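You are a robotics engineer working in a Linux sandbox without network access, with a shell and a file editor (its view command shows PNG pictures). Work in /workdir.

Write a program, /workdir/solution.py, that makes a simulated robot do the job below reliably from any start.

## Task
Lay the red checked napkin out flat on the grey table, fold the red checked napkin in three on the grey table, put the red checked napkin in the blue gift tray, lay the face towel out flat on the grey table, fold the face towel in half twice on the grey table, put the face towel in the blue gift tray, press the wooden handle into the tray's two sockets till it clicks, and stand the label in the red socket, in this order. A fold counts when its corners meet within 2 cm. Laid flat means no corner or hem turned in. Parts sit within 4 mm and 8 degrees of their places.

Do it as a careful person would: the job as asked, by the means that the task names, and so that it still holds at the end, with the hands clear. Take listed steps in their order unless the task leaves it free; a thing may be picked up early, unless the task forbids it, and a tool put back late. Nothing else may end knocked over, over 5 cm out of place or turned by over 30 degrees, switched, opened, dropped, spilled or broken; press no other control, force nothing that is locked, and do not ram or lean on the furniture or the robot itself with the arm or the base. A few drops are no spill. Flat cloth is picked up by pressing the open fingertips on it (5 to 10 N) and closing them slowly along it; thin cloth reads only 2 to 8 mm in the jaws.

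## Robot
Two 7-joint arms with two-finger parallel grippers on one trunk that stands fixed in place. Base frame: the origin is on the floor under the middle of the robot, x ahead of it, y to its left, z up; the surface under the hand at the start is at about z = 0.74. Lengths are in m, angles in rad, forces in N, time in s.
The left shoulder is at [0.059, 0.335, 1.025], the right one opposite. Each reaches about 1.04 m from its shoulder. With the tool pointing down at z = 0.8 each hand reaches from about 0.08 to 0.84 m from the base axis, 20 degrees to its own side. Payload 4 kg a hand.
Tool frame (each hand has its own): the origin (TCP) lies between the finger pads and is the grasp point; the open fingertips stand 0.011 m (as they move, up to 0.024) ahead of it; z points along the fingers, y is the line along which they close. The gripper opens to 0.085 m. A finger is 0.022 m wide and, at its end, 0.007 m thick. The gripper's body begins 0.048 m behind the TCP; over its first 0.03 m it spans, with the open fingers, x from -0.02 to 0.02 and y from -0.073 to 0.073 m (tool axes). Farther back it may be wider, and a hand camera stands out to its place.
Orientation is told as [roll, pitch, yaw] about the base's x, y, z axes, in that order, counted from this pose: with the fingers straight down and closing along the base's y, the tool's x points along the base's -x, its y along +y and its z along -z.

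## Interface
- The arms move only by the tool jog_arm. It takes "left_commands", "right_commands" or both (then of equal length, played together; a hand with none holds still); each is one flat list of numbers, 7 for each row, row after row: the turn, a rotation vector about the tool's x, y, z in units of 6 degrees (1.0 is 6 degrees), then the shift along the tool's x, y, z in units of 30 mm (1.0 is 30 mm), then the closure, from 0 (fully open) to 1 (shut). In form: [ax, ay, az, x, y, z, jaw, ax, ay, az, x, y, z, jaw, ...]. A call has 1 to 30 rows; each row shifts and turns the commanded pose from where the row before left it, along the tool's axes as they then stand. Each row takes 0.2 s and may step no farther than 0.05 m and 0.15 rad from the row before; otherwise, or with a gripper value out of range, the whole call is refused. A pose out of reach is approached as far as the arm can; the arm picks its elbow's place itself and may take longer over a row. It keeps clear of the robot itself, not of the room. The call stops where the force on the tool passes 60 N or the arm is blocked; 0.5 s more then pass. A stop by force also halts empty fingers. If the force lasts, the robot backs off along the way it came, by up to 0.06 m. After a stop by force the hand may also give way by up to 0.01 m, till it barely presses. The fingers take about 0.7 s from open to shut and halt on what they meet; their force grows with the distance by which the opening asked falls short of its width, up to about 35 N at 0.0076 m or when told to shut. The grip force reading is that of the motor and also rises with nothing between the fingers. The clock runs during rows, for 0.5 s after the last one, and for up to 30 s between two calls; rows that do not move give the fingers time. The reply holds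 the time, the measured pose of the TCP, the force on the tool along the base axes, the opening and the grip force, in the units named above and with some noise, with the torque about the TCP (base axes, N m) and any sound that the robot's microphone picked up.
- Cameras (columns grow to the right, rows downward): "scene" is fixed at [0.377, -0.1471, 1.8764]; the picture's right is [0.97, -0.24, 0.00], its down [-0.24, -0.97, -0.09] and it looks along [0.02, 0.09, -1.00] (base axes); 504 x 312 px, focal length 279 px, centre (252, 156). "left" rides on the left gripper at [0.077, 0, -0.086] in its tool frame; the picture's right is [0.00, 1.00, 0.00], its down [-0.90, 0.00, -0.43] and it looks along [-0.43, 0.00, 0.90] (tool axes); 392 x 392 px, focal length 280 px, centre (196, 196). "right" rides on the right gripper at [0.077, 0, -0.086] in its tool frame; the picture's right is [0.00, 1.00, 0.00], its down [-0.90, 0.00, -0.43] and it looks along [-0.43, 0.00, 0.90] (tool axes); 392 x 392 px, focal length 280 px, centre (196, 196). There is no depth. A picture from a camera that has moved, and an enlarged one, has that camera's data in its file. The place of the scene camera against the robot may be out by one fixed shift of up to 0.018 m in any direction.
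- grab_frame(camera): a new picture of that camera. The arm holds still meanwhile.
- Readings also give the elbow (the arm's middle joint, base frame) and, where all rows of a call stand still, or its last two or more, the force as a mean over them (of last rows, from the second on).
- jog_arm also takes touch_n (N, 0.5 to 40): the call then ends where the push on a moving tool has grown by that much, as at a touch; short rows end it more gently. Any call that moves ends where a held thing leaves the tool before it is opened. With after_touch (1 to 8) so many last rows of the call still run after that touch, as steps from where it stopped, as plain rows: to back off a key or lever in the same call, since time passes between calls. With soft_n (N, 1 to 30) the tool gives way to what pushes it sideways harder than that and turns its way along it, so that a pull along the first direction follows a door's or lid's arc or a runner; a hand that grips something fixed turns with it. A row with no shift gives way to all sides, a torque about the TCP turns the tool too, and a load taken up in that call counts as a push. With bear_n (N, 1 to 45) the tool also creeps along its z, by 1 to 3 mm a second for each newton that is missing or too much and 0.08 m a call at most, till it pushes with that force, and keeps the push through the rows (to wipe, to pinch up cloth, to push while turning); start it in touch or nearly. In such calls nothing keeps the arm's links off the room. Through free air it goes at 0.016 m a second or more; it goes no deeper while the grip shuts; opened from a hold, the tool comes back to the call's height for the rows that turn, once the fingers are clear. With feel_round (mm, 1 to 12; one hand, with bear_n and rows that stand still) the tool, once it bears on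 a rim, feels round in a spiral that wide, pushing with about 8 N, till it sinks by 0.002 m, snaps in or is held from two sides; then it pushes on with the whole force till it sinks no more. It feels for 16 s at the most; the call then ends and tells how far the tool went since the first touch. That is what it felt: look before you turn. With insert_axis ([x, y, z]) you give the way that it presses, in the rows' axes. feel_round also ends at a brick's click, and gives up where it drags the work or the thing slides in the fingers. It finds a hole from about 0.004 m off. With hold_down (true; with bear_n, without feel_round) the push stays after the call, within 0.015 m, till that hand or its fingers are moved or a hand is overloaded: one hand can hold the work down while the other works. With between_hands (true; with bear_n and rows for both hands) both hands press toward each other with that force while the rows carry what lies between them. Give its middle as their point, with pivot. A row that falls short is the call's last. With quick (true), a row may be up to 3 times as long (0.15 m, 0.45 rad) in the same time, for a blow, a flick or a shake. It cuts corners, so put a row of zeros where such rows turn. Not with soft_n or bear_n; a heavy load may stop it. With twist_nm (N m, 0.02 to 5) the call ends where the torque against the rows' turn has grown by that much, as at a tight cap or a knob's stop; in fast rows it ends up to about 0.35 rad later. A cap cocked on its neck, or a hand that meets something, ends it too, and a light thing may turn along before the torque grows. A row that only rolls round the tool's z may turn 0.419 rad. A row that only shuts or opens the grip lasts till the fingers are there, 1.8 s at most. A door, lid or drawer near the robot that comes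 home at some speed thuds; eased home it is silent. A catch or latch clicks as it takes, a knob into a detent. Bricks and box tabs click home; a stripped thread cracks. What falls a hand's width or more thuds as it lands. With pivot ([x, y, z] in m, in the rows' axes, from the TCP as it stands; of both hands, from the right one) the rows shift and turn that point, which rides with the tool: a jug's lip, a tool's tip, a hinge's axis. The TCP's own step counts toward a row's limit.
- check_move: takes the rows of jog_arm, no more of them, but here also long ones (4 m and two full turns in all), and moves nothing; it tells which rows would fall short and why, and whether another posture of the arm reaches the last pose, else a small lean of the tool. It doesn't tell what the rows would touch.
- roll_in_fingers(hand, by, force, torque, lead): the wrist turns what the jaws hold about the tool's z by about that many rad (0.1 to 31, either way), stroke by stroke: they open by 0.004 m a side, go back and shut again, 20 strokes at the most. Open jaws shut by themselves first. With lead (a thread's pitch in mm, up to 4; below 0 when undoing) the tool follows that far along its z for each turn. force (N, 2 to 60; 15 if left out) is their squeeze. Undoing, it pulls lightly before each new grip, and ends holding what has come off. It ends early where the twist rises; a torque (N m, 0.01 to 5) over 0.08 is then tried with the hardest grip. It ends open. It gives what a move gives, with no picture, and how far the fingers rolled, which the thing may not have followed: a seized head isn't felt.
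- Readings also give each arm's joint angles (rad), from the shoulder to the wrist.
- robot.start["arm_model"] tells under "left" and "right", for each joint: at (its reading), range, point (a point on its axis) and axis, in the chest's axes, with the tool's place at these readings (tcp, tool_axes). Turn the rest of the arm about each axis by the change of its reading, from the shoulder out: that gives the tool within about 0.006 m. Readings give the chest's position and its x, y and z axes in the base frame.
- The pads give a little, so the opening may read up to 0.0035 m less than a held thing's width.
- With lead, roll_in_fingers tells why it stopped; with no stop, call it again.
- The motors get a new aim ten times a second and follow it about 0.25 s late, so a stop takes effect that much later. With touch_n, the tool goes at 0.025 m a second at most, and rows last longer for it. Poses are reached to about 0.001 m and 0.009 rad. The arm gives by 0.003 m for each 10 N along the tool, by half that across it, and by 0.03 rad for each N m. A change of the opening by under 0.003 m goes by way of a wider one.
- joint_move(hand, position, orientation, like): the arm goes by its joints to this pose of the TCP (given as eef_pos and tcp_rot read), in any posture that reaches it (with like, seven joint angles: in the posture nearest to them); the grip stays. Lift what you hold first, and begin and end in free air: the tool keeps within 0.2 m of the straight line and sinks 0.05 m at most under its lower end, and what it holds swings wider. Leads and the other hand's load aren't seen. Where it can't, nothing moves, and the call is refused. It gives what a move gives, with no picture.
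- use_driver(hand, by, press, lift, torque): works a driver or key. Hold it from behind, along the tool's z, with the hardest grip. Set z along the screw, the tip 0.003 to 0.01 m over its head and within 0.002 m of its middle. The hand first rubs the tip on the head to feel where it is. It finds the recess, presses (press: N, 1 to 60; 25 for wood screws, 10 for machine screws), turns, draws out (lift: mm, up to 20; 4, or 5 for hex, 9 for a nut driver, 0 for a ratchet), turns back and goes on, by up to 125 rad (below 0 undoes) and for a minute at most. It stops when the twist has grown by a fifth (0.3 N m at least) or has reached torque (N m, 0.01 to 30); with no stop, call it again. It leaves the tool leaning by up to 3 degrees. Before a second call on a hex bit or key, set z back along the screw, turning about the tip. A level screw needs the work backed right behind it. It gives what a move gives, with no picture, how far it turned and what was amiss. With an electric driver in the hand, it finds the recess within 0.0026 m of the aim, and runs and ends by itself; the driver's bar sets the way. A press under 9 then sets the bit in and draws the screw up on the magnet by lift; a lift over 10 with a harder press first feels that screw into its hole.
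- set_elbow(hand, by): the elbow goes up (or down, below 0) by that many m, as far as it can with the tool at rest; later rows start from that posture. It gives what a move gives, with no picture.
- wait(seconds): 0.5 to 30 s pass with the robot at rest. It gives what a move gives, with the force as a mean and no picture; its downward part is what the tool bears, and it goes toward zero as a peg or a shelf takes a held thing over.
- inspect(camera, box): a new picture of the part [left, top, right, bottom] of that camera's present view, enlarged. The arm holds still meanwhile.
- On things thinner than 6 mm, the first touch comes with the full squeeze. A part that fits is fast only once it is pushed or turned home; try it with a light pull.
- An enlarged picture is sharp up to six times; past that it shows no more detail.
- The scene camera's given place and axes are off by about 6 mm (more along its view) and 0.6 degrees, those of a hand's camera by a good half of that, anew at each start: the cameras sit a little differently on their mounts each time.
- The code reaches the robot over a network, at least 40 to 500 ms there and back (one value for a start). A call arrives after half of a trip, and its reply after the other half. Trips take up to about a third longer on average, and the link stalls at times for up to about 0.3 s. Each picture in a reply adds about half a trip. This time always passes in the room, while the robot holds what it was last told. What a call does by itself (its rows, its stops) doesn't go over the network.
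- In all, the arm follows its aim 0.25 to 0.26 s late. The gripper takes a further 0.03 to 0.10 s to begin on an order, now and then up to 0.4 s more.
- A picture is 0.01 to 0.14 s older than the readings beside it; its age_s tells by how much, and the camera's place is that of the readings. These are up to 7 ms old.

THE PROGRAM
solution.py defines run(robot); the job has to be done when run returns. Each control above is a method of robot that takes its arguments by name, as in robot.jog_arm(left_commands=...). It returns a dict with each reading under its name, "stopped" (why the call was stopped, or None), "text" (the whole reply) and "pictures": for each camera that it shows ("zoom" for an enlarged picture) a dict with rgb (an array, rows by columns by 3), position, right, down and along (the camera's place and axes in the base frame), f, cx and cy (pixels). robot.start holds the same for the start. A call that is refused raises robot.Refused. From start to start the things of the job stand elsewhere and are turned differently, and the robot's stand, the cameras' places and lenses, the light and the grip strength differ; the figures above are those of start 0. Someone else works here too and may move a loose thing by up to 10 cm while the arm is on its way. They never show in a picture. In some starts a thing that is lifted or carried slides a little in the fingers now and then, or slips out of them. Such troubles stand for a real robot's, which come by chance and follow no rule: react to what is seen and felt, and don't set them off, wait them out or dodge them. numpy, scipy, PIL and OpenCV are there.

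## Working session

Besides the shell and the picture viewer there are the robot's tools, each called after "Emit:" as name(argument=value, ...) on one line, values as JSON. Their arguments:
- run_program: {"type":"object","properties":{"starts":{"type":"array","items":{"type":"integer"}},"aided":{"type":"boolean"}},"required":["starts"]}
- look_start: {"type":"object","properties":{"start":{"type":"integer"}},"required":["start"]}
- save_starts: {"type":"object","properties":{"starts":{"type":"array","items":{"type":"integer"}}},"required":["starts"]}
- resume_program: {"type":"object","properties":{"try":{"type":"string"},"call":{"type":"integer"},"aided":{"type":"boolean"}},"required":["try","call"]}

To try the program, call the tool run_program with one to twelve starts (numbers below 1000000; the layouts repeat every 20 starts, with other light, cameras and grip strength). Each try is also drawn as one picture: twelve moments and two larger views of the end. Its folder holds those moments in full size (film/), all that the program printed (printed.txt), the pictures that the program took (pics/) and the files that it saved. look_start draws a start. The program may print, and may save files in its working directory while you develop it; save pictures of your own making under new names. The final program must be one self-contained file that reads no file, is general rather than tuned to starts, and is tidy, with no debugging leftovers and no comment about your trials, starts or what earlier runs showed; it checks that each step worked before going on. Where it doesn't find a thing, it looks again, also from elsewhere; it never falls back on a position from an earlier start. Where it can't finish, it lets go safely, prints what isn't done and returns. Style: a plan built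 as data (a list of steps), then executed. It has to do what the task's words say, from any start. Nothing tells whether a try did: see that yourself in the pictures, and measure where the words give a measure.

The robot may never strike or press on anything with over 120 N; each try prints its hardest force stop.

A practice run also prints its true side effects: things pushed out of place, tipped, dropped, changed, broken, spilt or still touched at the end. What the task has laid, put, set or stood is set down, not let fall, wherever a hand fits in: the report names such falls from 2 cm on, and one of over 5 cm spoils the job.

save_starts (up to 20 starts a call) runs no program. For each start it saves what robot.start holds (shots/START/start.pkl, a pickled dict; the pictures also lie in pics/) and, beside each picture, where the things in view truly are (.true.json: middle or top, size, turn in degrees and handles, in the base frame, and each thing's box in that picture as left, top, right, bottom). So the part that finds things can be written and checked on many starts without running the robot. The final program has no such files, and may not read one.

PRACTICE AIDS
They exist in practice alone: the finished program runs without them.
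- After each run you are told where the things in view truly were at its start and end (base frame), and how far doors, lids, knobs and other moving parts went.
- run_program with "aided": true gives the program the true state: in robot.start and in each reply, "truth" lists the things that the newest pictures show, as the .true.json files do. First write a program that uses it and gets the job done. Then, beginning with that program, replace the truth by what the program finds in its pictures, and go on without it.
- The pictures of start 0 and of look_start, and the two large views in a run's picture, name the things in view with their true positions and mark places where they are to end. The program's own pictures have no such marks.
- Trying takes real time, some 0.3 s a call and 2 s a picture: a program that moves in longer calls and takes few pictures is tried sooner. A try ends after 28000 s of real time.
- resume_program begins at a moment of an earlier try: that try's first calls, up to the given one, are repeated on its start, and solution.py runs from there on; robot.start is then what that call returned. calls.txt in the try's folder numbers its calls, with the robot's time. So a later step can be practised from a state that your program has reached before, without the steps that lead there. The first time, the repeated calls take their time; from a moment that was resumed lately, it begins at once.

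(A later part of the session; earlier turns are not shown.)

```bash
cd /workdir && cat src/47_things.py src/60_fitting.py body.py
```

```text
# ------------------------------------------------- finding and sliding things

HOLDER_SIZE = (0.313, 0.049, 0.764)            # length, width, height of the top
TRAY_SIZE = (0.356, 0.2, 0.797)
MAT_SIZE = (0.19, 0.19, 0.743)
TRAY_FLOOR, SOCKET_TOP, HANDLE_TOP, CADDY_TOP = 0.743, 0.792, 0.892, 0.85
HANDLE_SPAN = 0.221                           # between its legs, and between the wooden sockets
RED_SOCKET = -0.185                           # from the tray's middle, along it
HANDLE_SEAT, LABEL_SEAT = 0.024, -0.135       # from the holder's middle, along it


def is_wood(red, yellow):
    return (red > 0.06) & (yellow > 0.17) & (yellow < 0.66) & (red > 0.3 * yellow)


def is_dark_wood(red, yellow):
    return (red > 0.27) & (yellow > 0.22) & (red > 0.6 * yellow) & (red < 1.6 * yellow)


def is_stick(red, yellow):
    return (red > 0.04) & (yellow > 0.2)


def is_red(red, yellow):
    return (red > 0.4) & (yellow < 0.25)


def hull_of(mask):
    hull = np.zeros(mask.shape, np.uint8)
    if mask.any():
        cv2.fillConvexPoly(hull, cv2.convexHull(cv2.findNonZero(mask.astype(np.uint8))), 1)
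    return hull > 0


def holder_mask(m):
    return largest(opened(closed(m.seen & is_wood(m.red, m.yellow), 0.004), 0.013))


def tray_mask(m):
    blue = opened(m.over_table & (m.yellow < -0.12) & (m.red < -0.04) & (m.light > -1.8), 0.001)
    return hull_of(blue & largest(grown(blue, 0.016), blue))


def caddy_mask(m):
    green = opened(m.seen & (m.red < -0.25) & (m.yellow > 0.05), 0.003)
    yellow = opened(m.seen & (m.yellow > 0.42) & (m.red > -0.05), 0.002)
    weave = green & grown(yellow & ~grown(opened(yellow, 0.018), 0.02), 0.02)
    return hull_of(weave & largest(grown(weave, 0.012), weave))


def block_of(outline, top):
    """The box of this height that shows as this outline. A side that faces the camera shows its foot."""
    edges, eye = sorted(outline.edges(), key=lambda e: -e.length), outline.map.view.eye
    away = [(eye[:2] - e.middle) @ e.inward for e in edges]
    middles = [e.middle + (a < 0) * (e.middle - eye[:2]) * (top - TABLE_Z) / (eye[2] - top) for e, a in zip(edges, away)]
    frame = Block(outline.middle, bearing(edges[np.argmin(away[:2])].way), 0, 0, top)
    sides, ends = frame.local(middles[:2])[:, 1], frame.local(middles[2:])[:, 0]
    log('block', frame.at(ends.mean(), sides.mean()), np.degrees(frame.angle), np.ptp(ends), np.ptp(sides))
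    return Block(frame.at(ends.mean(), sides.mean()), frame.angle, np.ptp(ends), np.ptp(sides), top)


def mat_in(m, colour):
    """The square that holds the most of this colour and the least of the bare table, or None."""
    weave = closed(colour & largest(grown(colour, 0.01), colour), 0.015)
    if weave.sum() * CELL ** 2 < 0.001:
        return None
    bare = m.seen & ~weave & opened((np.abs(m.red) < 0.05) & (np.abs(m.yellow) < 0.05), 0.008)
    evidence, centre = weave * np.float32(1) - bare, np.argwhere(weave).mean(0)
    fits, side = [], int(MAT_SIZE[0] / CELL / 2)
    for angle in np.radians(np.arange(-45, 45, 2)):
        axes = np.array([heading(angle), heading(angle + QUARTER)]) * 2
        cells = (centre + np.moveaxis(np.mgrid[-100:101, -100:101], 0, -1) @ axes).astype(np.float32)
        score = cv2.blur(cv2.remap(evidence, cells[..., 1], cells[..., 0], cv2.INTER_LINEAR), (side, side), borderType=cv2.BORDER_CONSTANT)
        fits.append((score.max(), angle, m.place(cells[score > score.max() - 0.002].mean(0))))
    _, angle, middle = max(fits, key=lambda fit: fit[0])
    return Block(middle, angle, *MAT_SIZE)


class Things:
    """Finds the tray, the holder, the caddy and the mats, and slides loose things over the table."""

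    def __init__(self, worker):
        self.worker, self.arms = worker, worker.arms
        self.tray = self.holder = None

    def find(self, name, mask, size, last, turn=0.0):
        """Yields the thing's box and the map that shows it, for as long as there is another place to look from."""
        for _ in range(2):
            for outline in self.worker.sightings(mask, size[2], last and last.middle, turn):
                block = block_of(outline, size[2])
                if abs(block.length - size[0]) < 0.015 and -0.016 < block.width - size[1] < 0.028:
                    yield Block(block.at(0, min(0.0, size[1] - block.width) / 2), block.angle, *size), outline.map
        raise StepFailed("the %s is nowhere to be seen" % name)

    def find_tray(self):
        """The tray, with its red socket at the back of its length."""
        for tray, m in self.find("gift tray", tray_mask, TRAY_SIZE, self.tray, QUARTER):
            red = tray.local(m.place(np.argwhere(is_red(m.red, m.yellow) & m.seen)))
            counts = [(np.linalg.norm(red - [end * RED_SOCKET, 0], axis=1) < 0.012).sum() for end in (1, -1)]
            if max(counts) > 60 or self.tray:
                tray.angle = nearest_turn(tray.angle, self.tray.angle, np.pi) if self.tray else nearest_turn(tray.angle + np.pi * np.argmax(counts), 0)
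                break
        self.tray, blocks = tray, self.worker.blocks
        for side in (1, -1):
            blocks["tray side", side] = Block(tray.at(0, side * (tray.width / 2 - 0.005)), tray.angle, tray.length, 0.01, tray.top)
            blocks["tray end", side] = Block(tray.at(side * (tray.length / 2 - 0.005)), tray.angle, 0.01, tray.width, tray.top)
            blocks["socket", side] = Block(tray.at(0, side * HANDLE_SPAN / 2), tray.angle, 0.02, 0.026, SOCKET_TOP)
        blocks["red socket"] = Block(tray.at(RED_SOCKET), tray.angle, 0.016, 0.016, SOCKET_TOP)
        compare(self, 'gift tray', tray)
        return tray

    def find_holder(self):
        """The holder; its length points from the label's place toward the handle's."""
        for holder, m in self.find("holder", holder_mask, HOLDER_SIZE, self.holder):
            if self.holder:
                holder.angle = nearest_turn(holder.angle, self.holder.angle, np.pi)
                break
            band = holder.local(m.place(np.argwhere(opened(m.seen & is_dark_wood(m.red, m.yellow), 0.002))))
            legs = [(np.linalg.norm(band - [end * (HANDLE_SEAT + HANDLE_SPAN / 2), 0], axis=1) < 0.012).sum() for end in (1, -1)]
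            if np.ptp(legs) > 40:
                holder.angle = nearest_turn(holder.angle + np.pi * np.argmax(legs), 0)
                break
        self.holder = self.worker.blocks["holder"] = holder
        self.worker.blocks["handle"] = Block(holder.middle, holder.angle, holder.length, 0.02, HANDLE_TOP)
        compare(self, 'trimmings holder', holder)
        return holder

    def find_caddy(self):
        """Notes the caddy, if there is one, as something to keep clear of."""
        for outline in self.worker.sightings(caddy_mask, CADDY_TOP, LOOKOUTS[4]):
            caddy = block_of(outline, CADDY_TOP)
            self.worker.blocks["caddy"] = Block(caddy.middle, caddy.angle, caddy.length + 0.025, caddy.width + 0.02, CADDY_TOP)
            compare(self, 'woven caddy', self.worker.blocks["caddy"])
            return

    def find_mats(self):
        """The green and the blue mat; None for one that is hidden."""
        self.worker.go({"left": self.worker.over("left", LOOKOUTS[1], 1.14)}, {h: FULL_OPENING for h in HANDS})
        m = Map(self.worker.picture("left"), MAT_SIZE[2], (TABLE_X[0] - 0.02, 0.8), (self.worker.lane, TABLE_Y[1]))
        mats = [mat_in(m, colour) for colour in mat_colours(m)]
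        for mat in mats: compare(self, 'woven table mat', mat)
        return mats

    def slide_holder(self, holder, middle, angle, loaded):
        """Slides the holder over the table: by the legs of the handle while that stands in it, else by its body."""
        def drawn_back(p, by):
            return shifted(p, *(axes_of(p)[:, 2] * -by))

        def carried(p, share):
            frame = Block(holder.middle + (middle - holder.middle) * share, holder.angle + (angle - holder.angle) * share, *HOLDER_SIZE)
            return pose(frame.at(*holder.local(p[:2])), p[2], p[3] + frame.angle - holder.angle, p[4])

        arms, yaw = self.arms, nearest_turn(holder.angle, -QUARTER, np.pi)
        if loaded:
            legs = [holder.at(HANDLE_SEAT) + heading(yaw) * HANDLE_SPAN / 2 * -SIDE[h] for h in HANDS]
            poses, gap = {h: pose(leg, holder.top + 0.031, yaw + QUARTER, -0.78) for h, leg in zip(HANDS, legs)}, 0.028
        else:
            poses, gap = {"right": fingertips_at(holder.middle, TABLE_Z + 0.005, yaw, opening=holder.width)}, FULL_OPENING
        gaps = {h: gap for h in poses}
        if self.worker.go({h: [drawn_back(p, 0.22), drawn_back(p, 0.04)] for h, p in poses.items()}, gaps):
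            arms.move(poses, speed=0.025, touch_n=4)
            if all(arms.arrived(h, p) for h, p in poses.items()):
                arms.hold({h: 0 for h in poses}, 4); state(arms, 'gripped', list(poses))
                if all(arms.opening(h) > 0.008 for h in poses):
                    arms.move({h: [carried(p, share) for share in (0.33, 0.67, 1)] for h, p in poses.items()}, speed=0.06, spin=0.2)
                    state(arms, 'slid', list(poses))
                arms.hold(gaps, 3)
        arms.move({h: [drawn_back(arms.aim[h], 0.05), shifted(drawn_back(arms.aim[h], 0.1), dz=0.1)] for h in poses}, speed=0.12)

    def bring_holder(self, middle, angle, loaded):
        """Slides the holder to this place, until it is seen there."""
        for _ in range(5):
            holder = self.find_holder()
            angle = nearest_turn(angle, holder.angle, np.pi)
            if np.linalg.norm(holder.middle - middle) < 0.012 and abs(holder.angle - angle) < 0.08:
                return
            self.slide_holder(holder, middle, angle, loaded)
            self.holder = Block(middle, angle, *HOLDER_SIZE)
        raise StepFailed("the holder does not slide to where it should")

    def slide_mat(self, mat, middle, angle):
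        """Presses the open fingertips on the mat and draws it to this place."""
        arms, hand = self.arms, "left"
        start = fingertips_at(mat.middle, mat.top, 0.5, opening=FULL_OPENING)
        if self.worker.go({hand: [shifted(start, dz=0.2), shifted(start, dz=0.012)]}, {hand: FULL_OPENING}):
            arms.move({hand: shifted(start, dz=-0.003)}, speed=0.02, touch_n=3)
            arms.hold({hand: FULL_OPENING}, 4, bear_n=8)
            arms.move({hand: arms.aim[hand] + pose(middle - mat.middle, 0, angle - mat.angle)}, speed=0.03, spin=0.2, bear_n=8)
        arms.move({hand: shifted(arms.aim[hand], dz=0.15)})

    def bring_mats(self, places):
        """Slides each mat that was pulled along with a cloth back to its place."""
        for _ in range(4):
            strays = [(mat, place.middle, nearest_turn(place.angle, mat.angle, QUARTER)) for mat, place in zip(self.find_mats(), places) if mat and place]
            strays = [(mat, middle, angle) for mat, middle, angle in strays if np.linalg.norm(mat.middle - middle) > 0.025 or abs(mat.angle - angle) > 0.25]
            if not strays:
                return
            self.slide_mat(*strays[0])
        raise StepFailed("a mat does not slide back to its place")


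# ------------------------------------------------------ the handle and the label

Part = namedtuple("Part", "name seat grip_z tips colour socket_colour depth force clicks")
Held = namedtuple("Held", "point axes")       # the middle between a part's tips and its axes, in the tool frame

HANDLE = Part("wooden handle", HANDLE_SEAT, 0.886, (-HANDLE_SPAN / 2, HANDLE_SPAN / 2), is_dark_wood, is_wood, 0.031, 20, True)
LABEL = Part("label", LABEL_SEAT, 0.826, (0.0,), is_stick, is_red, 0.026, 6, False)
FOOT_Z = 0.745                                # of a part that stands in the holder
DOWN = np.array([0.0, 0.0, -1.0])


def shaft_in(view, tip, colour):
    """For the shaft that ends near this point: the normal of the plane through it and the camera, and the ray to its end."""
    red, yellow, _ = np.moveaxis(tones_of(view.rgb), -1, 0)
    mask = cv2.morphologyEx((colour(red, yellow) & (view.free > 0)).astype(np.uint8), cv2.MORPH_OPEN, np.ones((5, 5))) > 0
    end, above = view.project([tip, tip - 0.02 * DOWN])
    scale, down = np.linalg.norm(end - above) / 0.02, unit(end - above)
    near = np.linalg.norm(np.moveaxis(np.indices(mask.shape)[::-1], 0, -1) - above, axis=-1) < 0.025 * scale
    pixels = np.argwhere(largest(mask, near))[:, ::-1]
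    for _ in range(2):
        along, across = pixels @ down, pixels @ left_of(down)
        last = along.max(initial=0)
        shaft = (along < last - 0.009 * scale) & (along > last - 0.032 * scale)
        if shaft.sum() < 200 or np.std(across[shaft]) > 0.009 * scale:
            return None
        slope, offset = np.polyfit(along[shaft], across[shaft], 1)
        end, down = last * down + (offset + slope * last) * left_of(down), unit(down + slope * left_of(down))
    return unit(np.cross(view.ray(end), view.ray(end - 50 * down))), unit(view.ray(end))


class Fitting:
    """Takes one part out of the holder and sets it into the tray's sockets."""

    hand = "right"

    def __init__(self, things, part):
        self.things, self.worker, self.arms, self.part = things, things.worker, things.arms, part

    def move(self, path, **options):
        reply = self.arms.move({self.hand: path}, **options)
        if self.arms.opening(self.hand) < 0.002:
            raise StepFailed("the %s slipped out of the fingers" % self.part.name)
        return reply

    def socket_near(self, place, yaw):
        """The middle of the socket's hole, seen from right above it."""
        worker, target = self.worker, np.r_[place, SOCKET_TOP]
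        for height in (0.22, 0.26, 0.3):
            worker.go({self.hand: camera_at(target + [0, 0, height], target, yaw)}, {self.hand: FULL_OPENING})
            m = Map(worker.close_up(self.hand, target, 0.025), SOCKET_TOP, *np.column_stack([target[:2] - 0.026, target[:2] + 0.026]))
            face = largest(opened(self.part.socket_colour(m.red, m.yellow) & m.seen, 0.001))
            if face.sum() > 100:
                hole = largest(opened(hull_of(face) & (m.light < np.percentile(m.light[face], 70) - 0.55), 0.001))
                log('socket', face.sum(), hole.sum(), m.place(np.argwhere(hole).mean(0)), m.place(np.argwhere(hull_of(face)).mean(0)), place)
                if 15 < hole.sum() < 170:
                    return m.place(np.argwhere(hole).mean(0))
                target[:2] = m.place(np.argwhere(face).mean(0))
        raise StepFailed("the socket for the %s is not to be seen" % self.part.name)

    def sockets(self):
        """The middle between the part's sockets, and the yaw in which it goes into them."""
        tray = self.things.find_tray()
        yaw = nearest_turn(tray.angle + QUARTER, -QUARTER, np.pi)
        if len(self.part.tips) == 1:
            return self.socket_near(tray.at(RED_SOCKET), yaw), yaw
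        a, b = (self.socket_near(tray.at(0, across), 0.0) for across in self.part.tips)
        return (a + b) / 2, nearest_turn(bearing(a - b), yaw, np.pi)

    def take(self):
        """Grips the part in the holder with the tool upright and draws it straight up."""
        arms, hand = self.arms, self.hand
        for _ in range(3):
            holder = self.things.find_holder()
            p = pose(holder.at(self.part.seat), self.part.grip_z, nearest_turn(holder.angle, -QUARTER, np.pi))
            if self.worker.go({hand: [np.r_[p[:2], 1.02, p[3:]], shifted(p, dz=0.04)]}, {hand: 0.04}):
                arms.move({hand: p}, speed=0.025, touch_n=4)
                arms.hold({hand: np.r_[0.03, 0.02, 0.014, 0, 0, 0]}, 6); state(arms, 'gripped', [hand])
                if arms.arrived(hand, p) and 0.002 < arms.opening(hand) < 0.009:
                    self.move(shifted(p, dz=0.035), speed=0.04); state(arms, 'lifted', [hand])
                    return self.move(shifted(p, dz=0.07))
            arms.hold({hand: 0.04})
            arms.move({hand: shifted(arms.aim[hand], dz=0.12)})
        raise StepFailed("the %s is not to be had from the holder" % self.part.name)

    def gauge(self):
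        """Holds the part low over the bare table, where the other hand's camera measures how it sits in the fingers."""
        arms, hand, part, lane = self.arms, self.hand, self.part, self.worker.lane
        p = pose((0.44, lane + 0.03), part.grip_z + 0.025, -QUARTER)
        self.move([np.r_[p[:2], arms.aim[hand][2], p[3:]], p], speed=0.12)
        tool = arms.measured(hand)
        tips = tool[:3] + np.array([(x, 0, part.grip_z - FOOT_Z) for x in part.tips]) @ axes_of(tool).T
        sights = [[] for _ in tips]
        for x in (0.28, 0.6, 0.22, 0.54):
            eye = np.array([x, lane + 0.27, 1.0])
            arms.move({other(hand): camera_at(eye, tips.mean(0), 0.0)})
            for tip, found in zip(tips, sights):
                view = self.worker.close_up(other(hand), tip - 0.012 * DOWN, 0.035)
                shaft = shaft_in(view, tip, part.colour)
                if shaft:
                    found.append((view.eye, *shaft))
            if all(len(found) > 1 and np.ptp([eye[0] for eye, _, _ in found]) > 0.2 for found in sights):
                break
        else:
            raise StepFailed("the %s is not to be seen in the fingers" % part.name)
        ends, ways = [], []
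        for found in sights:
            eyes, normals, rays = np.moveaxis(found, 1, 0)
            planes = np.vstack([normals, 0.05 * np.cross(normals, rays)])
            ends.append((np.linalg.lstsq(planes, (planes * np.vstack([eyes, eyes])).sum(1), rcond=None)[0] - tool[:3]) @ axes_of(tool))
            ways.append(np.linalg.svd(normals)[2][-1] @ axes_of(tool))
        point = np.mean(ends, axis=0)
        log('gauge', np.array(ends) * 1000, np.array(ways))
        if len(ends) == 2:
            along = unit(ends[1] - ends[0])
            down = unit(point - along * (point @ along))
        else:
            down = ways[0] * np.sign(ways[0][2])
            along = unit(np.cross([0, 1, 0], down))
        return Held(point, np.column_stack([along, np.cross(down, along), down]))

    def point(self, held):
        tool = self.arms.measured(self.hand)
        return tool[:3] + axes_of(tool) @ held.point

    def press_home(self, held, middle, yaw):
        """Sets the tips into the sockets and presses; tells whether the part is home."""
        arms, hand, part = self.arms, self.hand, self.part
        axes = axes_of(pose(middle, 0, yaw)) @ held.axes.T
        p = pose_of(axes, np.r_[middle, SOCKET_TOP + 0.006] - axes @ held.point, yaw)
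        high = p[2] + (0.03 if part is HANDLE else 0.05)
        passing = [np.r_[middle[0], arms.aim[hand][1], high, p[3:]], np.r_[p[:2], high, p[3:]]]
        self.move([np.r_[arms.aim[hand][:2], high, arms.aim[hand][3:]], *passing, p], speed=0.12)
        for _ in range(2):
            self.move(arms.aim[hand] + np.clip(p - arms.measured(hand), -0.012, 0.012))
        state(arms, 'hover', [hand]); log('miss', (self.point(held) - [*middle, SOCKET_TOP]) * 1000)
        text = self.move(shifted(arms.aim[hand], dz=-0.006 - part.depth), speed=0.015, touch_n=3)["text"]
        log('depth', SOCKET_TOP - self.point(held)[2], arms.force(hand), 'snap' in text)
        for force in (part.force, 1.6 * part.force):
            text += arms.hold({hand: 0}, 2, bear_n=force, feel_round=4, insert_axis=held.axes[:, 2].tolist())["text"]
            log('depth', SOCKET_TOP - self.point(held)[2], self.point(held)[:2] - middle, arms.force(hand), 'snap' in text)
            if SOCKET_TOP - self.point(held)[2] > part.depth - 0.004 and ("snap" in text or not part.clicks):
                return True
        self.move(shifted(arms.aim[hand], dz=high - arms.aim[hand][2]), speed=0.04)
        return False

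    def fit(self):
        arms, hand = self.arms, self.hand
        middle, yaw = self.sockets()
        self.take()
        for _ in range(3):
            if self.press_home(self.gauge(), middle, yaw):
                arms.hold({hand: 0.035})
                arms.move({hand: shifted(arms.aim[hand], dz=0.13)})
                return
        raise StepFailed("the %s does not go home" % self.part.name)
@guarded
def run(robot):
    W=Worker(robot); A=W.arms; T=Things(W)
    cached_calibration(W)
    tray=T.find_tray(); W.lane=tray.middle[1]+0.29
    h0=T.find_holder(); T.find_caddy(); mats=T.find_mats()
    T.bring_holder(np.array([0.765,W.lane+0.015]),-QUARTER,True)
    T.bring_holder(np.array([0.61,W.lane+0.015]),-QUARTER,True)
    for part in (HANDLE,LABEL):
        try: Fitting(T,part).fit(); log('#done',part.name)
        except StepFailed as e:
            log('#failed',e); print(e); W.picture('left'); W.picture('right'); return
    T.bring_holder(h0.middle,h0.angle,False)
    T.find_tray()
    log('#end',A.reading['time'])
```

```bash
cd /workdir && for k in 0 2 5 7 10; do echo == $k; grep -E "depth|gauge|miss|STOP|#|lifted|slid " runs/027_start$k/log.txt | cut -c1-210; done; ls runs/027_start9 runs/027_start9/pics | head -80
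```

```text
== 0
   47 slid left t 33.9 p [0.765, -0.026, 0.796, 0.003, -0.78, 0.003] err [-0.4, -1.4, 0.9, 3.0, 0.0, 3.0] F [-0.8, 0.7, 2.9] open 0.0146 q [0.4, 1.1, -0.4, 1.2, 1.6, 0.7, 1.4]  
   47 slid right t 33.9 p [0.767, -0.247, 0.795, 0.016, -0.782, -0.019] err [2.0, -1.3, 0.4, 16.0, -2.0, -19.0] F [-1.3, -1.2, -0.3] open 0.0144 q [0.4, 0.9, 0.4, 1.7, 0.5, -0.3, 2.3]  
   79 slid left t 55.6 p [0.61, -0.025, 0.797, -0.002, -0.776, 0.003] err [0.2, 0.5, 2.0, -2.0, 4.0, 3.0] F [0.0, 0.7, -0.7] open 0.014 q [0.5, 1.0, -0.5, 1.7, 1.8, 0.9, 0.9]  
   79 slid right t 55.6 p [0.61, -0.246, 0.797, 0.01, -0.78, -0.014] err [-0.5, 0.5, 1.8, 10.0, 0.0, -14.0] F [1.2, -1.4, -1.1] open 0.0144 q [0.8, 0.9, 0.8, 2.2, 0.4, -0.7, 2.2]  
  119 lifted right t 86.9 p [0.61, -0.137, 0.923, -1.576, 0.004, -0.002] err [-0.4, -1.5, 2.0, 1.5, 4.0, -2.0] F [-0.5, -0.1, -0.3] open 0.007 q [0.1, 0.8, -0.6, 1.1, 0.4, 1.3, 0.9]  
  136 gauge [[-110.0839, 0.4225, 145.5088], [110.8182, -0.5592, 149.1799]] [[0.017, 0.0005, -0.9999], [0.0089, 0.0012, -1.0]]
  145 miss [1.5402, -0.4333, 5.5784]
  148 depth 0.0032 [-0.5, 0.0, 0.8] False
  169 STOP stopped in row 2 (right hand): it sank and bears again, or is held fro [] {'right': [0.497, -0.425, 0.904, -1.572, -0.019, 0.0]}
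  169 depth 0.0353 [-0.0031, -0.0118] [-0.7, 0.4, 1.2] True
  172 #done wooden handle
  197 lifted right t 145.6 p [0.611, 0.023, 0.861, -1.58, 0.0, 0.002] err [0.1, 0.1, -0.4, -0.5, 0.0, 2.0] F [-0.6, 0.3, 0.5] open 0.0047 q [0.4, 1.1, -0.6, 0.8, 0.5, 1.3, 0.8]  
  212 gauge [[3.2722, -0.1729, 79.8663]] [[0.0605, 0.0094, -0.9981]]
  221 miss [0.0757, -0.6721, 6.3495]
  223 depth -0.0034 [-0.4, -0.2, 0.8] False
  238 STOP stopped in row 2 (right hand): it sank and bears again, or is held fro [] {'right': [0.308, -0.435, 0.848, -1.571, 0.068, 0.017]}
  238 depth 0.0233 [-0.003, -0.0019] [0.1, 1.2, 0.8] False
  241 #done label
  260 slid right t 193.7 p [0.618, -0.069, 0.766, -1.318, -0.002, 0.002] err [0.9, 0.2, 1.0, 1.1, -2.0, 2.0] F [-0.2, 0.4, -0.4] open 0.0501 q [0.2, 1.1, -0.5, 1.1, 0.5, 1.1, 1.1]  
  277 #end 204.6
== 2
   50 slid left t 35.9 p [0.765, -0.024, 0.796, -0.012, -0.78, 0.019] err [0.0, 0.3, 0.6, -12.0, 0.0, 19.0] F [0.1, -1.7, -1.5] open 0.0147 q [0.5, 1.1, -0.3, 1.2, 1.5, 0.7, 1.4]  
   50 slid right t 35.9 p [0.765, -0.245, 0.797, 0.009, -0.784, -0.009] err [0.3, 0.7, 2.1, 9.0, -4.0, -9.0] F [0.7, 1.5, 3.3] open 0.0155 q [0.4, 0.9, 0.4, 1.7, 0.4, -0.2, 2.5]  
   82 slid left t 59.4 p [0.61, -0.024, 0.797, -0.002, -0.782, 0.002] err [0.4, 0.6, 1.6, -2.0, -2.0, 2.0] F [-0.5, 0.9, 2.3] open 0.0148 q [0.6, 0.9, -0.4, 1.7, 1.8, 0.8, 0.9]  
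   82 slid right t 59.4 p [0.608, -0.245, 0.795, 0.01, -0.78, -0.012] err [-1.5, 0.7, -0.3, 10.0, 0.0, -12.0] F [0.7, 0.0, 0.2] open 0.0145 q [0.8, 0.9, 0.7, 2.2, 0.4, -0.6, 2.3]  
  122 lifted right t 91.5 p [0.608, -0.133, 0.923, -1.58, 0.002, -0.001] err [-2.3, 1.3, 1.8, 1.4, 2.0, -1.0] F [-0.5, -0.9, -0.2] open 0.007 q [0.1, 0.8, -0.6, 1.1, 0.4, 1.3, 0.9]  
  141 gauge [[-107.4501, -0.9152, 142.7683], [108.0469, 0.6576, 149.585]] [[-0.0477, 0.0333, -0.9983], [-0.0094, 0.0088, -0.9999]]
  152 miss [0.6779, 1.0229, 6.0154]
  156 depth 0.0317 [-0.7, 0.1, 1.3] False
  159 STOP stopped in row 2 (right hand): it sank and bears again, or is held fro [] {'right': [0.5, -0.419, 0.903, -1.562, 0.028, 0.0]}
  159 depth 0.0343 [-0.0002, -0.0008] [0.0, -1.6, 1.6] True
  162 #done wooden handle
  188 lifted right t 140.7 p [0.611, 0.025, 0.86, -1.582, -0.004, 0.005] err [0.6, -0.3, -1.0, -0.4, -4.0, 5.0] F [0.7, -0.3, 0.2] open 0.0047 q [0.4, 1.1, -0.5, 0.8, 0.5, 1.3, 0.8]  
  202 gauge [[1.0536, 0.2893, 78.7056]] [[0.0818, 0.0059, -0.9966]]
  211 miss [-0.5006, -0.049, 5.6343]
  212 depth -0.0029 [0.8, -0.3, 0.4] False
  221 STOP stopped in row 2 (right hand): it sank and bears again, or is held fro [] {'right': [0.315, -0.426, 0.847, -1.567, 0.089, 0.001]}
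  221 depth 0.0231 [0.0005, 0.0019] [0.5, 0.1, 0.4] False
  224 #done label
  242 slid right t 184.9 p [0.719, -0.111, 0.766, -1.155, -0.002, 0.003] err [1.1, 0.5, 0.8, -1.3, -2.0, 3.0] F [0.9, 0.7, -0.5] open 0.0501 q [0.2, 1.3, -0.6, 0.7, 0.6, 1.3, 1.5]  
  258 #end 196.2
== 5
   58 slid left t 40.9 p [0.764, -0.026, 0.796, 0.0, -0.78, 0.004] err [-1.0, -0.1, 0.7, 0.0, 0.0, 4.0] F [-0.2, -1.3, 4.5] open 0.0146 q [0.4, 1.1, -0.4, 1.2, 1.6, 0.7, 1.4]  
   58 slid right t 40.9 p [0.765, -0.247, 0.796, 0.023, -0.782, -0.03] err [-0.1, -0.1, 0.7, 23.0, -2.0, -30.0] F [-0.3, 1.8, 0.7] open 0.0147 q [0.1, 0.9, -0.1, 1.7, 2.5, 0.3, 0.6]  
  100 slid left t 75.5 p [0.611, -0.025, 0.795, -0.002, -0.78, 0.012] err [0.7, 0.5, 0.1, -2.0, 0.0, 12.0] F [-0.2, 1.7, 0.7] open 0.0148 q [0.5, 1.0, -0.5, 1.7, 1.8, 0.9, 0.9]  
  100 slid right t 75.5 p [0.61, -0.246, 0.797, 0.005, -0.784, -0.007] err [-0.4, 1.1, 1.6, 5.0, -4.0, -7.0] F [0.7, -2.6, 1.6] open 0.0158 q [0.9, 1.0, 1.0, 2.2, 0.6, -0.7, 2.0]  
  144 lifted right t 109.9 p [0.611, -0.136, 0.923, -1.571, 0.007, -0.002] err [-1.1, 2.1, 2.3, 5.4, 7.0, -2.0] F [0.9, 0.4, 0.3] open 0.007 q [0.1, 0.8, -0.6, 1.1, 0.5, 1.3, 0.9]  
  164 gauge [[-111.2358, 1.2574, 144.6649], [109.9483, 1.3502, 149.234]] [[0.0156, -0.0046, -0.9999], [0.0124, -0.0002, -0.9999]]
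  173 miss [0.224, 1.0051, 5.5847]
  177 depth 0.0317 [-0.4, 0.3, 0.1] False
  180 STOP stopped in row 2 (right hand): it sank and bears again, or is held fro [] {'right': [0.5, -0.417, 0.904, -1.573, 0.019, 0.002]}
  180 depth 0.0342 [0.0014, 0.0008] [-0.4, 0.1, 1.1] True
  183 #done wooden handle
  208 lifted right t 161.2 p [0.611, 0.023, 0.859, -1.573, 0.0, 0.002] err [-0.0, 0.4, -2.1, -2.2, 0.0, 2.0] F [-0.3, -0.3, -0.5] open 0.005 q [0.4, 1.1, -0.6, 0.8, 0.5, 1.3, 0.8]  
  224 gauge [[3.556, 1.0544, 78.4855]] [[-0.0713, 0.0001, -0.9975]]
  234 miss [0.1264, 1.4163, 5.9566]
  239 depth 0.0226 [0.2, -0.6, 0.0] False
  264 depth 0.0239 [-0.0001, -0.0008] [1.7, 1.7, 5.0] False
  268 #done label
  287 slid right t 220.0 p [0.61, -0.084, 0.764, -1.984, 0.003, -0.005] err [0.6, -1.2, -0.9, -1.9, 3.0, -5.0] F [0.6, 0.0, -0.1] open 0.0499 q [0.2, 1.0, -0.4, 1.2, 0.4, 1.0, 0.5]  
  305 #end 233.2
== 7
   59 slid left t 42.1 p [0.766, -0.024, 0.794, -0.005, -0.779, 0.011] err [0.9, -0.2, -0.8, -5.0, 1.0, 11.0] F [0.5, -1.1, 0.5] open 0.0153 q [0.4, 1.1, -0.5, 1.2, 1.6, 0.7, 1.4]  
   59 slid right t 42.1 p [0.766, -0.244, 0.796, 0.007, -0.78, -0.014] err [0.5, 0.7, 0.5, 7.0, 0.0, -14.0] F [-0.2, -0.2, 1.3] open 0.0156 q [0.0, 0.9, -0.3, 1.7, 2.3, 0.4, 0.8]  
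  104 slid left t 78.3 p [0.61, -0.024, 0.794, -0.009, -0.778, 0.009] err [-0.1, -0.6, -0.5, -9.0, 2.0, 9.0] F [1.6, -2.9, 1.1] open 0.0152 q [0.5, 1.0, -0.5, 1.7, 1.8, 0.9, 0.9]  
  104 slid right t 78.3 p [0.609, -0.244, 0.794, 0.005, -0.775, -0.012] err [-1.4, 0.0, -0.9, 5.0, 5.0, -12.0] F [-0.4, 2.6, -0.5] open 0.0142 q [-0.1, 0.8, -0.4, 2.2, 2.5, 0.8, 0.5]  
  150 lifted right t 115.8 p [0.611, -0.136, 0.92, -1.564, 0.002, -0.007] err [-0.5, -1.1, -0.6, 5.7, 2.0, -7.0] F [-0.1, -0.6, -0.5] open 0.0068 q [0.1, 0.8, -0.6, 1.1, 0.4, 1.3, 1.0]  
  172 gauge [[-110.2568, 0.3998, 141.8331], [108.668, -0.0187, 145.75]] [[0.012, -0.0028, -0.9999], [0.0458, 0.0473, -0.9978]]
  181 miss [0.0636, 0.1059, 6.1235]
  183 depth -0.0004 [-0.6, 0.5, -0.4] False
  188 STOP stopped in row 2 (right hand): it sank and bears again, or is held fro [] {'right': [0.5, -0.415, 0.901, -1.572, 0.012, 0.0]}
  188 depth 0.0349 [-0.0, 0.0001] [-0.3, 0.6, -0.7] True
  192 #done wooden handle
  220 lifted right t 169.3 p [0.611, 0.025, 0.861, -1.571, -0.002, 0.002] err [0.5, -0.1, -0.3, 0.1, -2.0, 2.0] F [-0.4, -0.4, -0.3] open 0.0049 q [0.4, 1.1, -0.6, 0.8, 0.5, 1.4, 0.8]  
  236 gauge [[1.2275, -0.3541, 80.6329]] [[-0.0732, 0.01, -0.9973]]
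  245 miss [0.4342, 0.012, 5.7034]
  249 depth 0.0236 [-0.4, 0.6, 0.4] False
  276 depth 0.0246 [0.0, -0.0001] [0.8, 0.2, 5.0] False
  281 #done label
  301 slid right t 228.4 p [0.641, -0.069, 0.763, -1.611, 0.002, -0.005] err [-1.3, 0.2, -2.0, 2.3, 2.0, -5.0] F [0.9, 0.5, 0.3] open 0.05 q [0.2, 1.1, -0.4, 1.0, 0.4, 1.1, 0.9]  
  318 #end 241.1
== 10
   52 slid left t 34.0 p [0.762, -0.026, 0.796, -0.007, -0.778, 0.014] err [-2.5, -0.4, 0.5, -7.0, 2.0, 14.0] F [1.6, -2.3, -0.4] open 0.0155 q [0.4, 1.1, -0.5, 1.2, 1.6, 0.7, 1.4]  
   52 slid right t 34.0 p [0.765, -0.246, 0.795, 0.014, -0.778, -0.01] err [-0.2, 0.5, -0.2, 14.0, 2.0, -10.0] F [-1.1, 1.7, -0.3] open 0.0151 q [-0.1, 1.0, -0.5, 1.7, 2.2, 0.5, 1.1]  
   84 slid left t 55.5 p [0.608, -0.026, 0.797, -0.003, -0.78, 0.012] err [-1.5, -0.4, 1.9, -3.0, 0.0, 12.0] F [2.1, -3.2, -0.6] open 0.0152 q [0.5, 1.0, -0.5, 1.7, 1.8, 0.9, 0.9]  
   84 slid right t 55.5 p [0.61, -0.246, 0.797, 0.007, -0.782, -0.007] err [0.4, 0.3, 1.8, 7.0, -2.0, -7.0] F [-1.1, 2.0, -0.5] open 0.015 q [-0.2, 0.9, -0.7, 2.2, 2.5, 0.9, 0.7]  
  121 lifted right t 85.7 p [0.61, -0.137, 0.921, -1.569, -0.002, 0.002] err [-0.5, -0.9, 0.3, 0.5, -2.0, 2.0] F [-0.2, 0.5, -0.8] open 0.0068 q [0.1, 0.8, -0.6, 1.1, 0.4, 1.3, 1.0]  
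  141 gauge [[-109.2723, -0.4696, 149.4033], [113.1825, -0.9357, 151.2981]] [[0.0108, 0.001, -0.9999], [-0.0013, -0.0022, -1.0]]
  150 miss [-0.1734, -0.3906, 5.1714]
  152 depth 0.0022 [-0.2, 0.7, -0.3] False
  156 STOP stopped in row 2 (right hand): it sank and bears again, or is held fro [] {'right': [0.502, -0.422, 0.932, -1.567, 0.044, 0.009]}
  156 depth 0.0106 [0.002, 0.0021] [-0.9, 0.9, -0.2] False
  167 STOP stopped in row 2 (right hand): it sank and bears again, or is held fro [] {'right': [0.501, -0.42, 0.907, -1.562, -0.033, 0.005]}
  167 depth 0.0349 [0.0008, -0.0075] [-0.2, 0.0, 0.8] True
  169 #done wooden handle
  193 lifted right t 137.6 p [0.613, 0.022, 0.861, -1.571, -0.002, 0.005] err [2.4, -1.1, 0.1, -4.0, -2.0, 5.0] F [-0.5, -0.3, 0.2] open 0.0046 q [0.4, 1.0, -0.5, 0.8, 0.5, 1.3, 0.8]  
  208 gauge [[4.5809, -0.6356, 80.0975]] [[-0.0852, 0.0102, -0.9963]]
  218 miss [-0.5473, 0.1928, 6.5053]
  222 depth 0.0224 [0.1, 0.1, 0.7] False
  248 depth 0.0237 [0.001, -0.0012] [0.3, -0.7, 5.4] False
  251 #done label
  268 slid right t 191.6 p [0.576, -0.118, 0.768, -1.519, 0.005, -0.004] err [1.0, -0.2, 2.2, -11.2, 5.0, -4.0] F [0.3, 1.1, 0.4] open 0.0501 q [0.2, 0.9, -0.4, 1.4, 0.4, 0.9, 0.9]  
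  284 #end 202.6
runs/027_start9:
calls.txt
film
film.png
log.txt
pics
printed.txt
solution.py
v001.pkl
v002.pkl
v003.pkl
v004.pkl
v005.pkl
v006.pkl
v007.pkl
v008.pkl
v009.pkl
v010.pkl
v011.pkl
v012.pkl
v013.pkl
v014.pkl
v015.pkl
v016.pkl
v017.pkl
v018.pkl
v019.pkl
v020.pkl
v021.pkl
v022.pkl
v023.pkl
v024.pkl
v025.pkl
v026.pkl
v027.pkl
v028.pkl
v029.pkl
v030.pkl
v031.pkl
v032.pkl
v033.pkl
v034.pkl
v035.pkl
v036.pkl
v037.pkl

runs/027_start9/pics:
000_left.json
000_left.png
000_right.json
000_right.png
000_scene.json
000_scene.png
002_right.json
002_right.png
005_right.json
005_right.png
006_zoom.json
006_zoom.png
008_right.json
008_right.png
009_zoom.json
009_zoom.png
012_left.json
012_left.png
014_left.json
014_left.png
015_zoom.json
015_zoom.png
017_left.json
017_left.png
020_right.json
020_right.png
021_zoom.json
021_zoom.png
032_right.json
032_right.png
033_zoom.json
033_zoom.png
035_right.json
```

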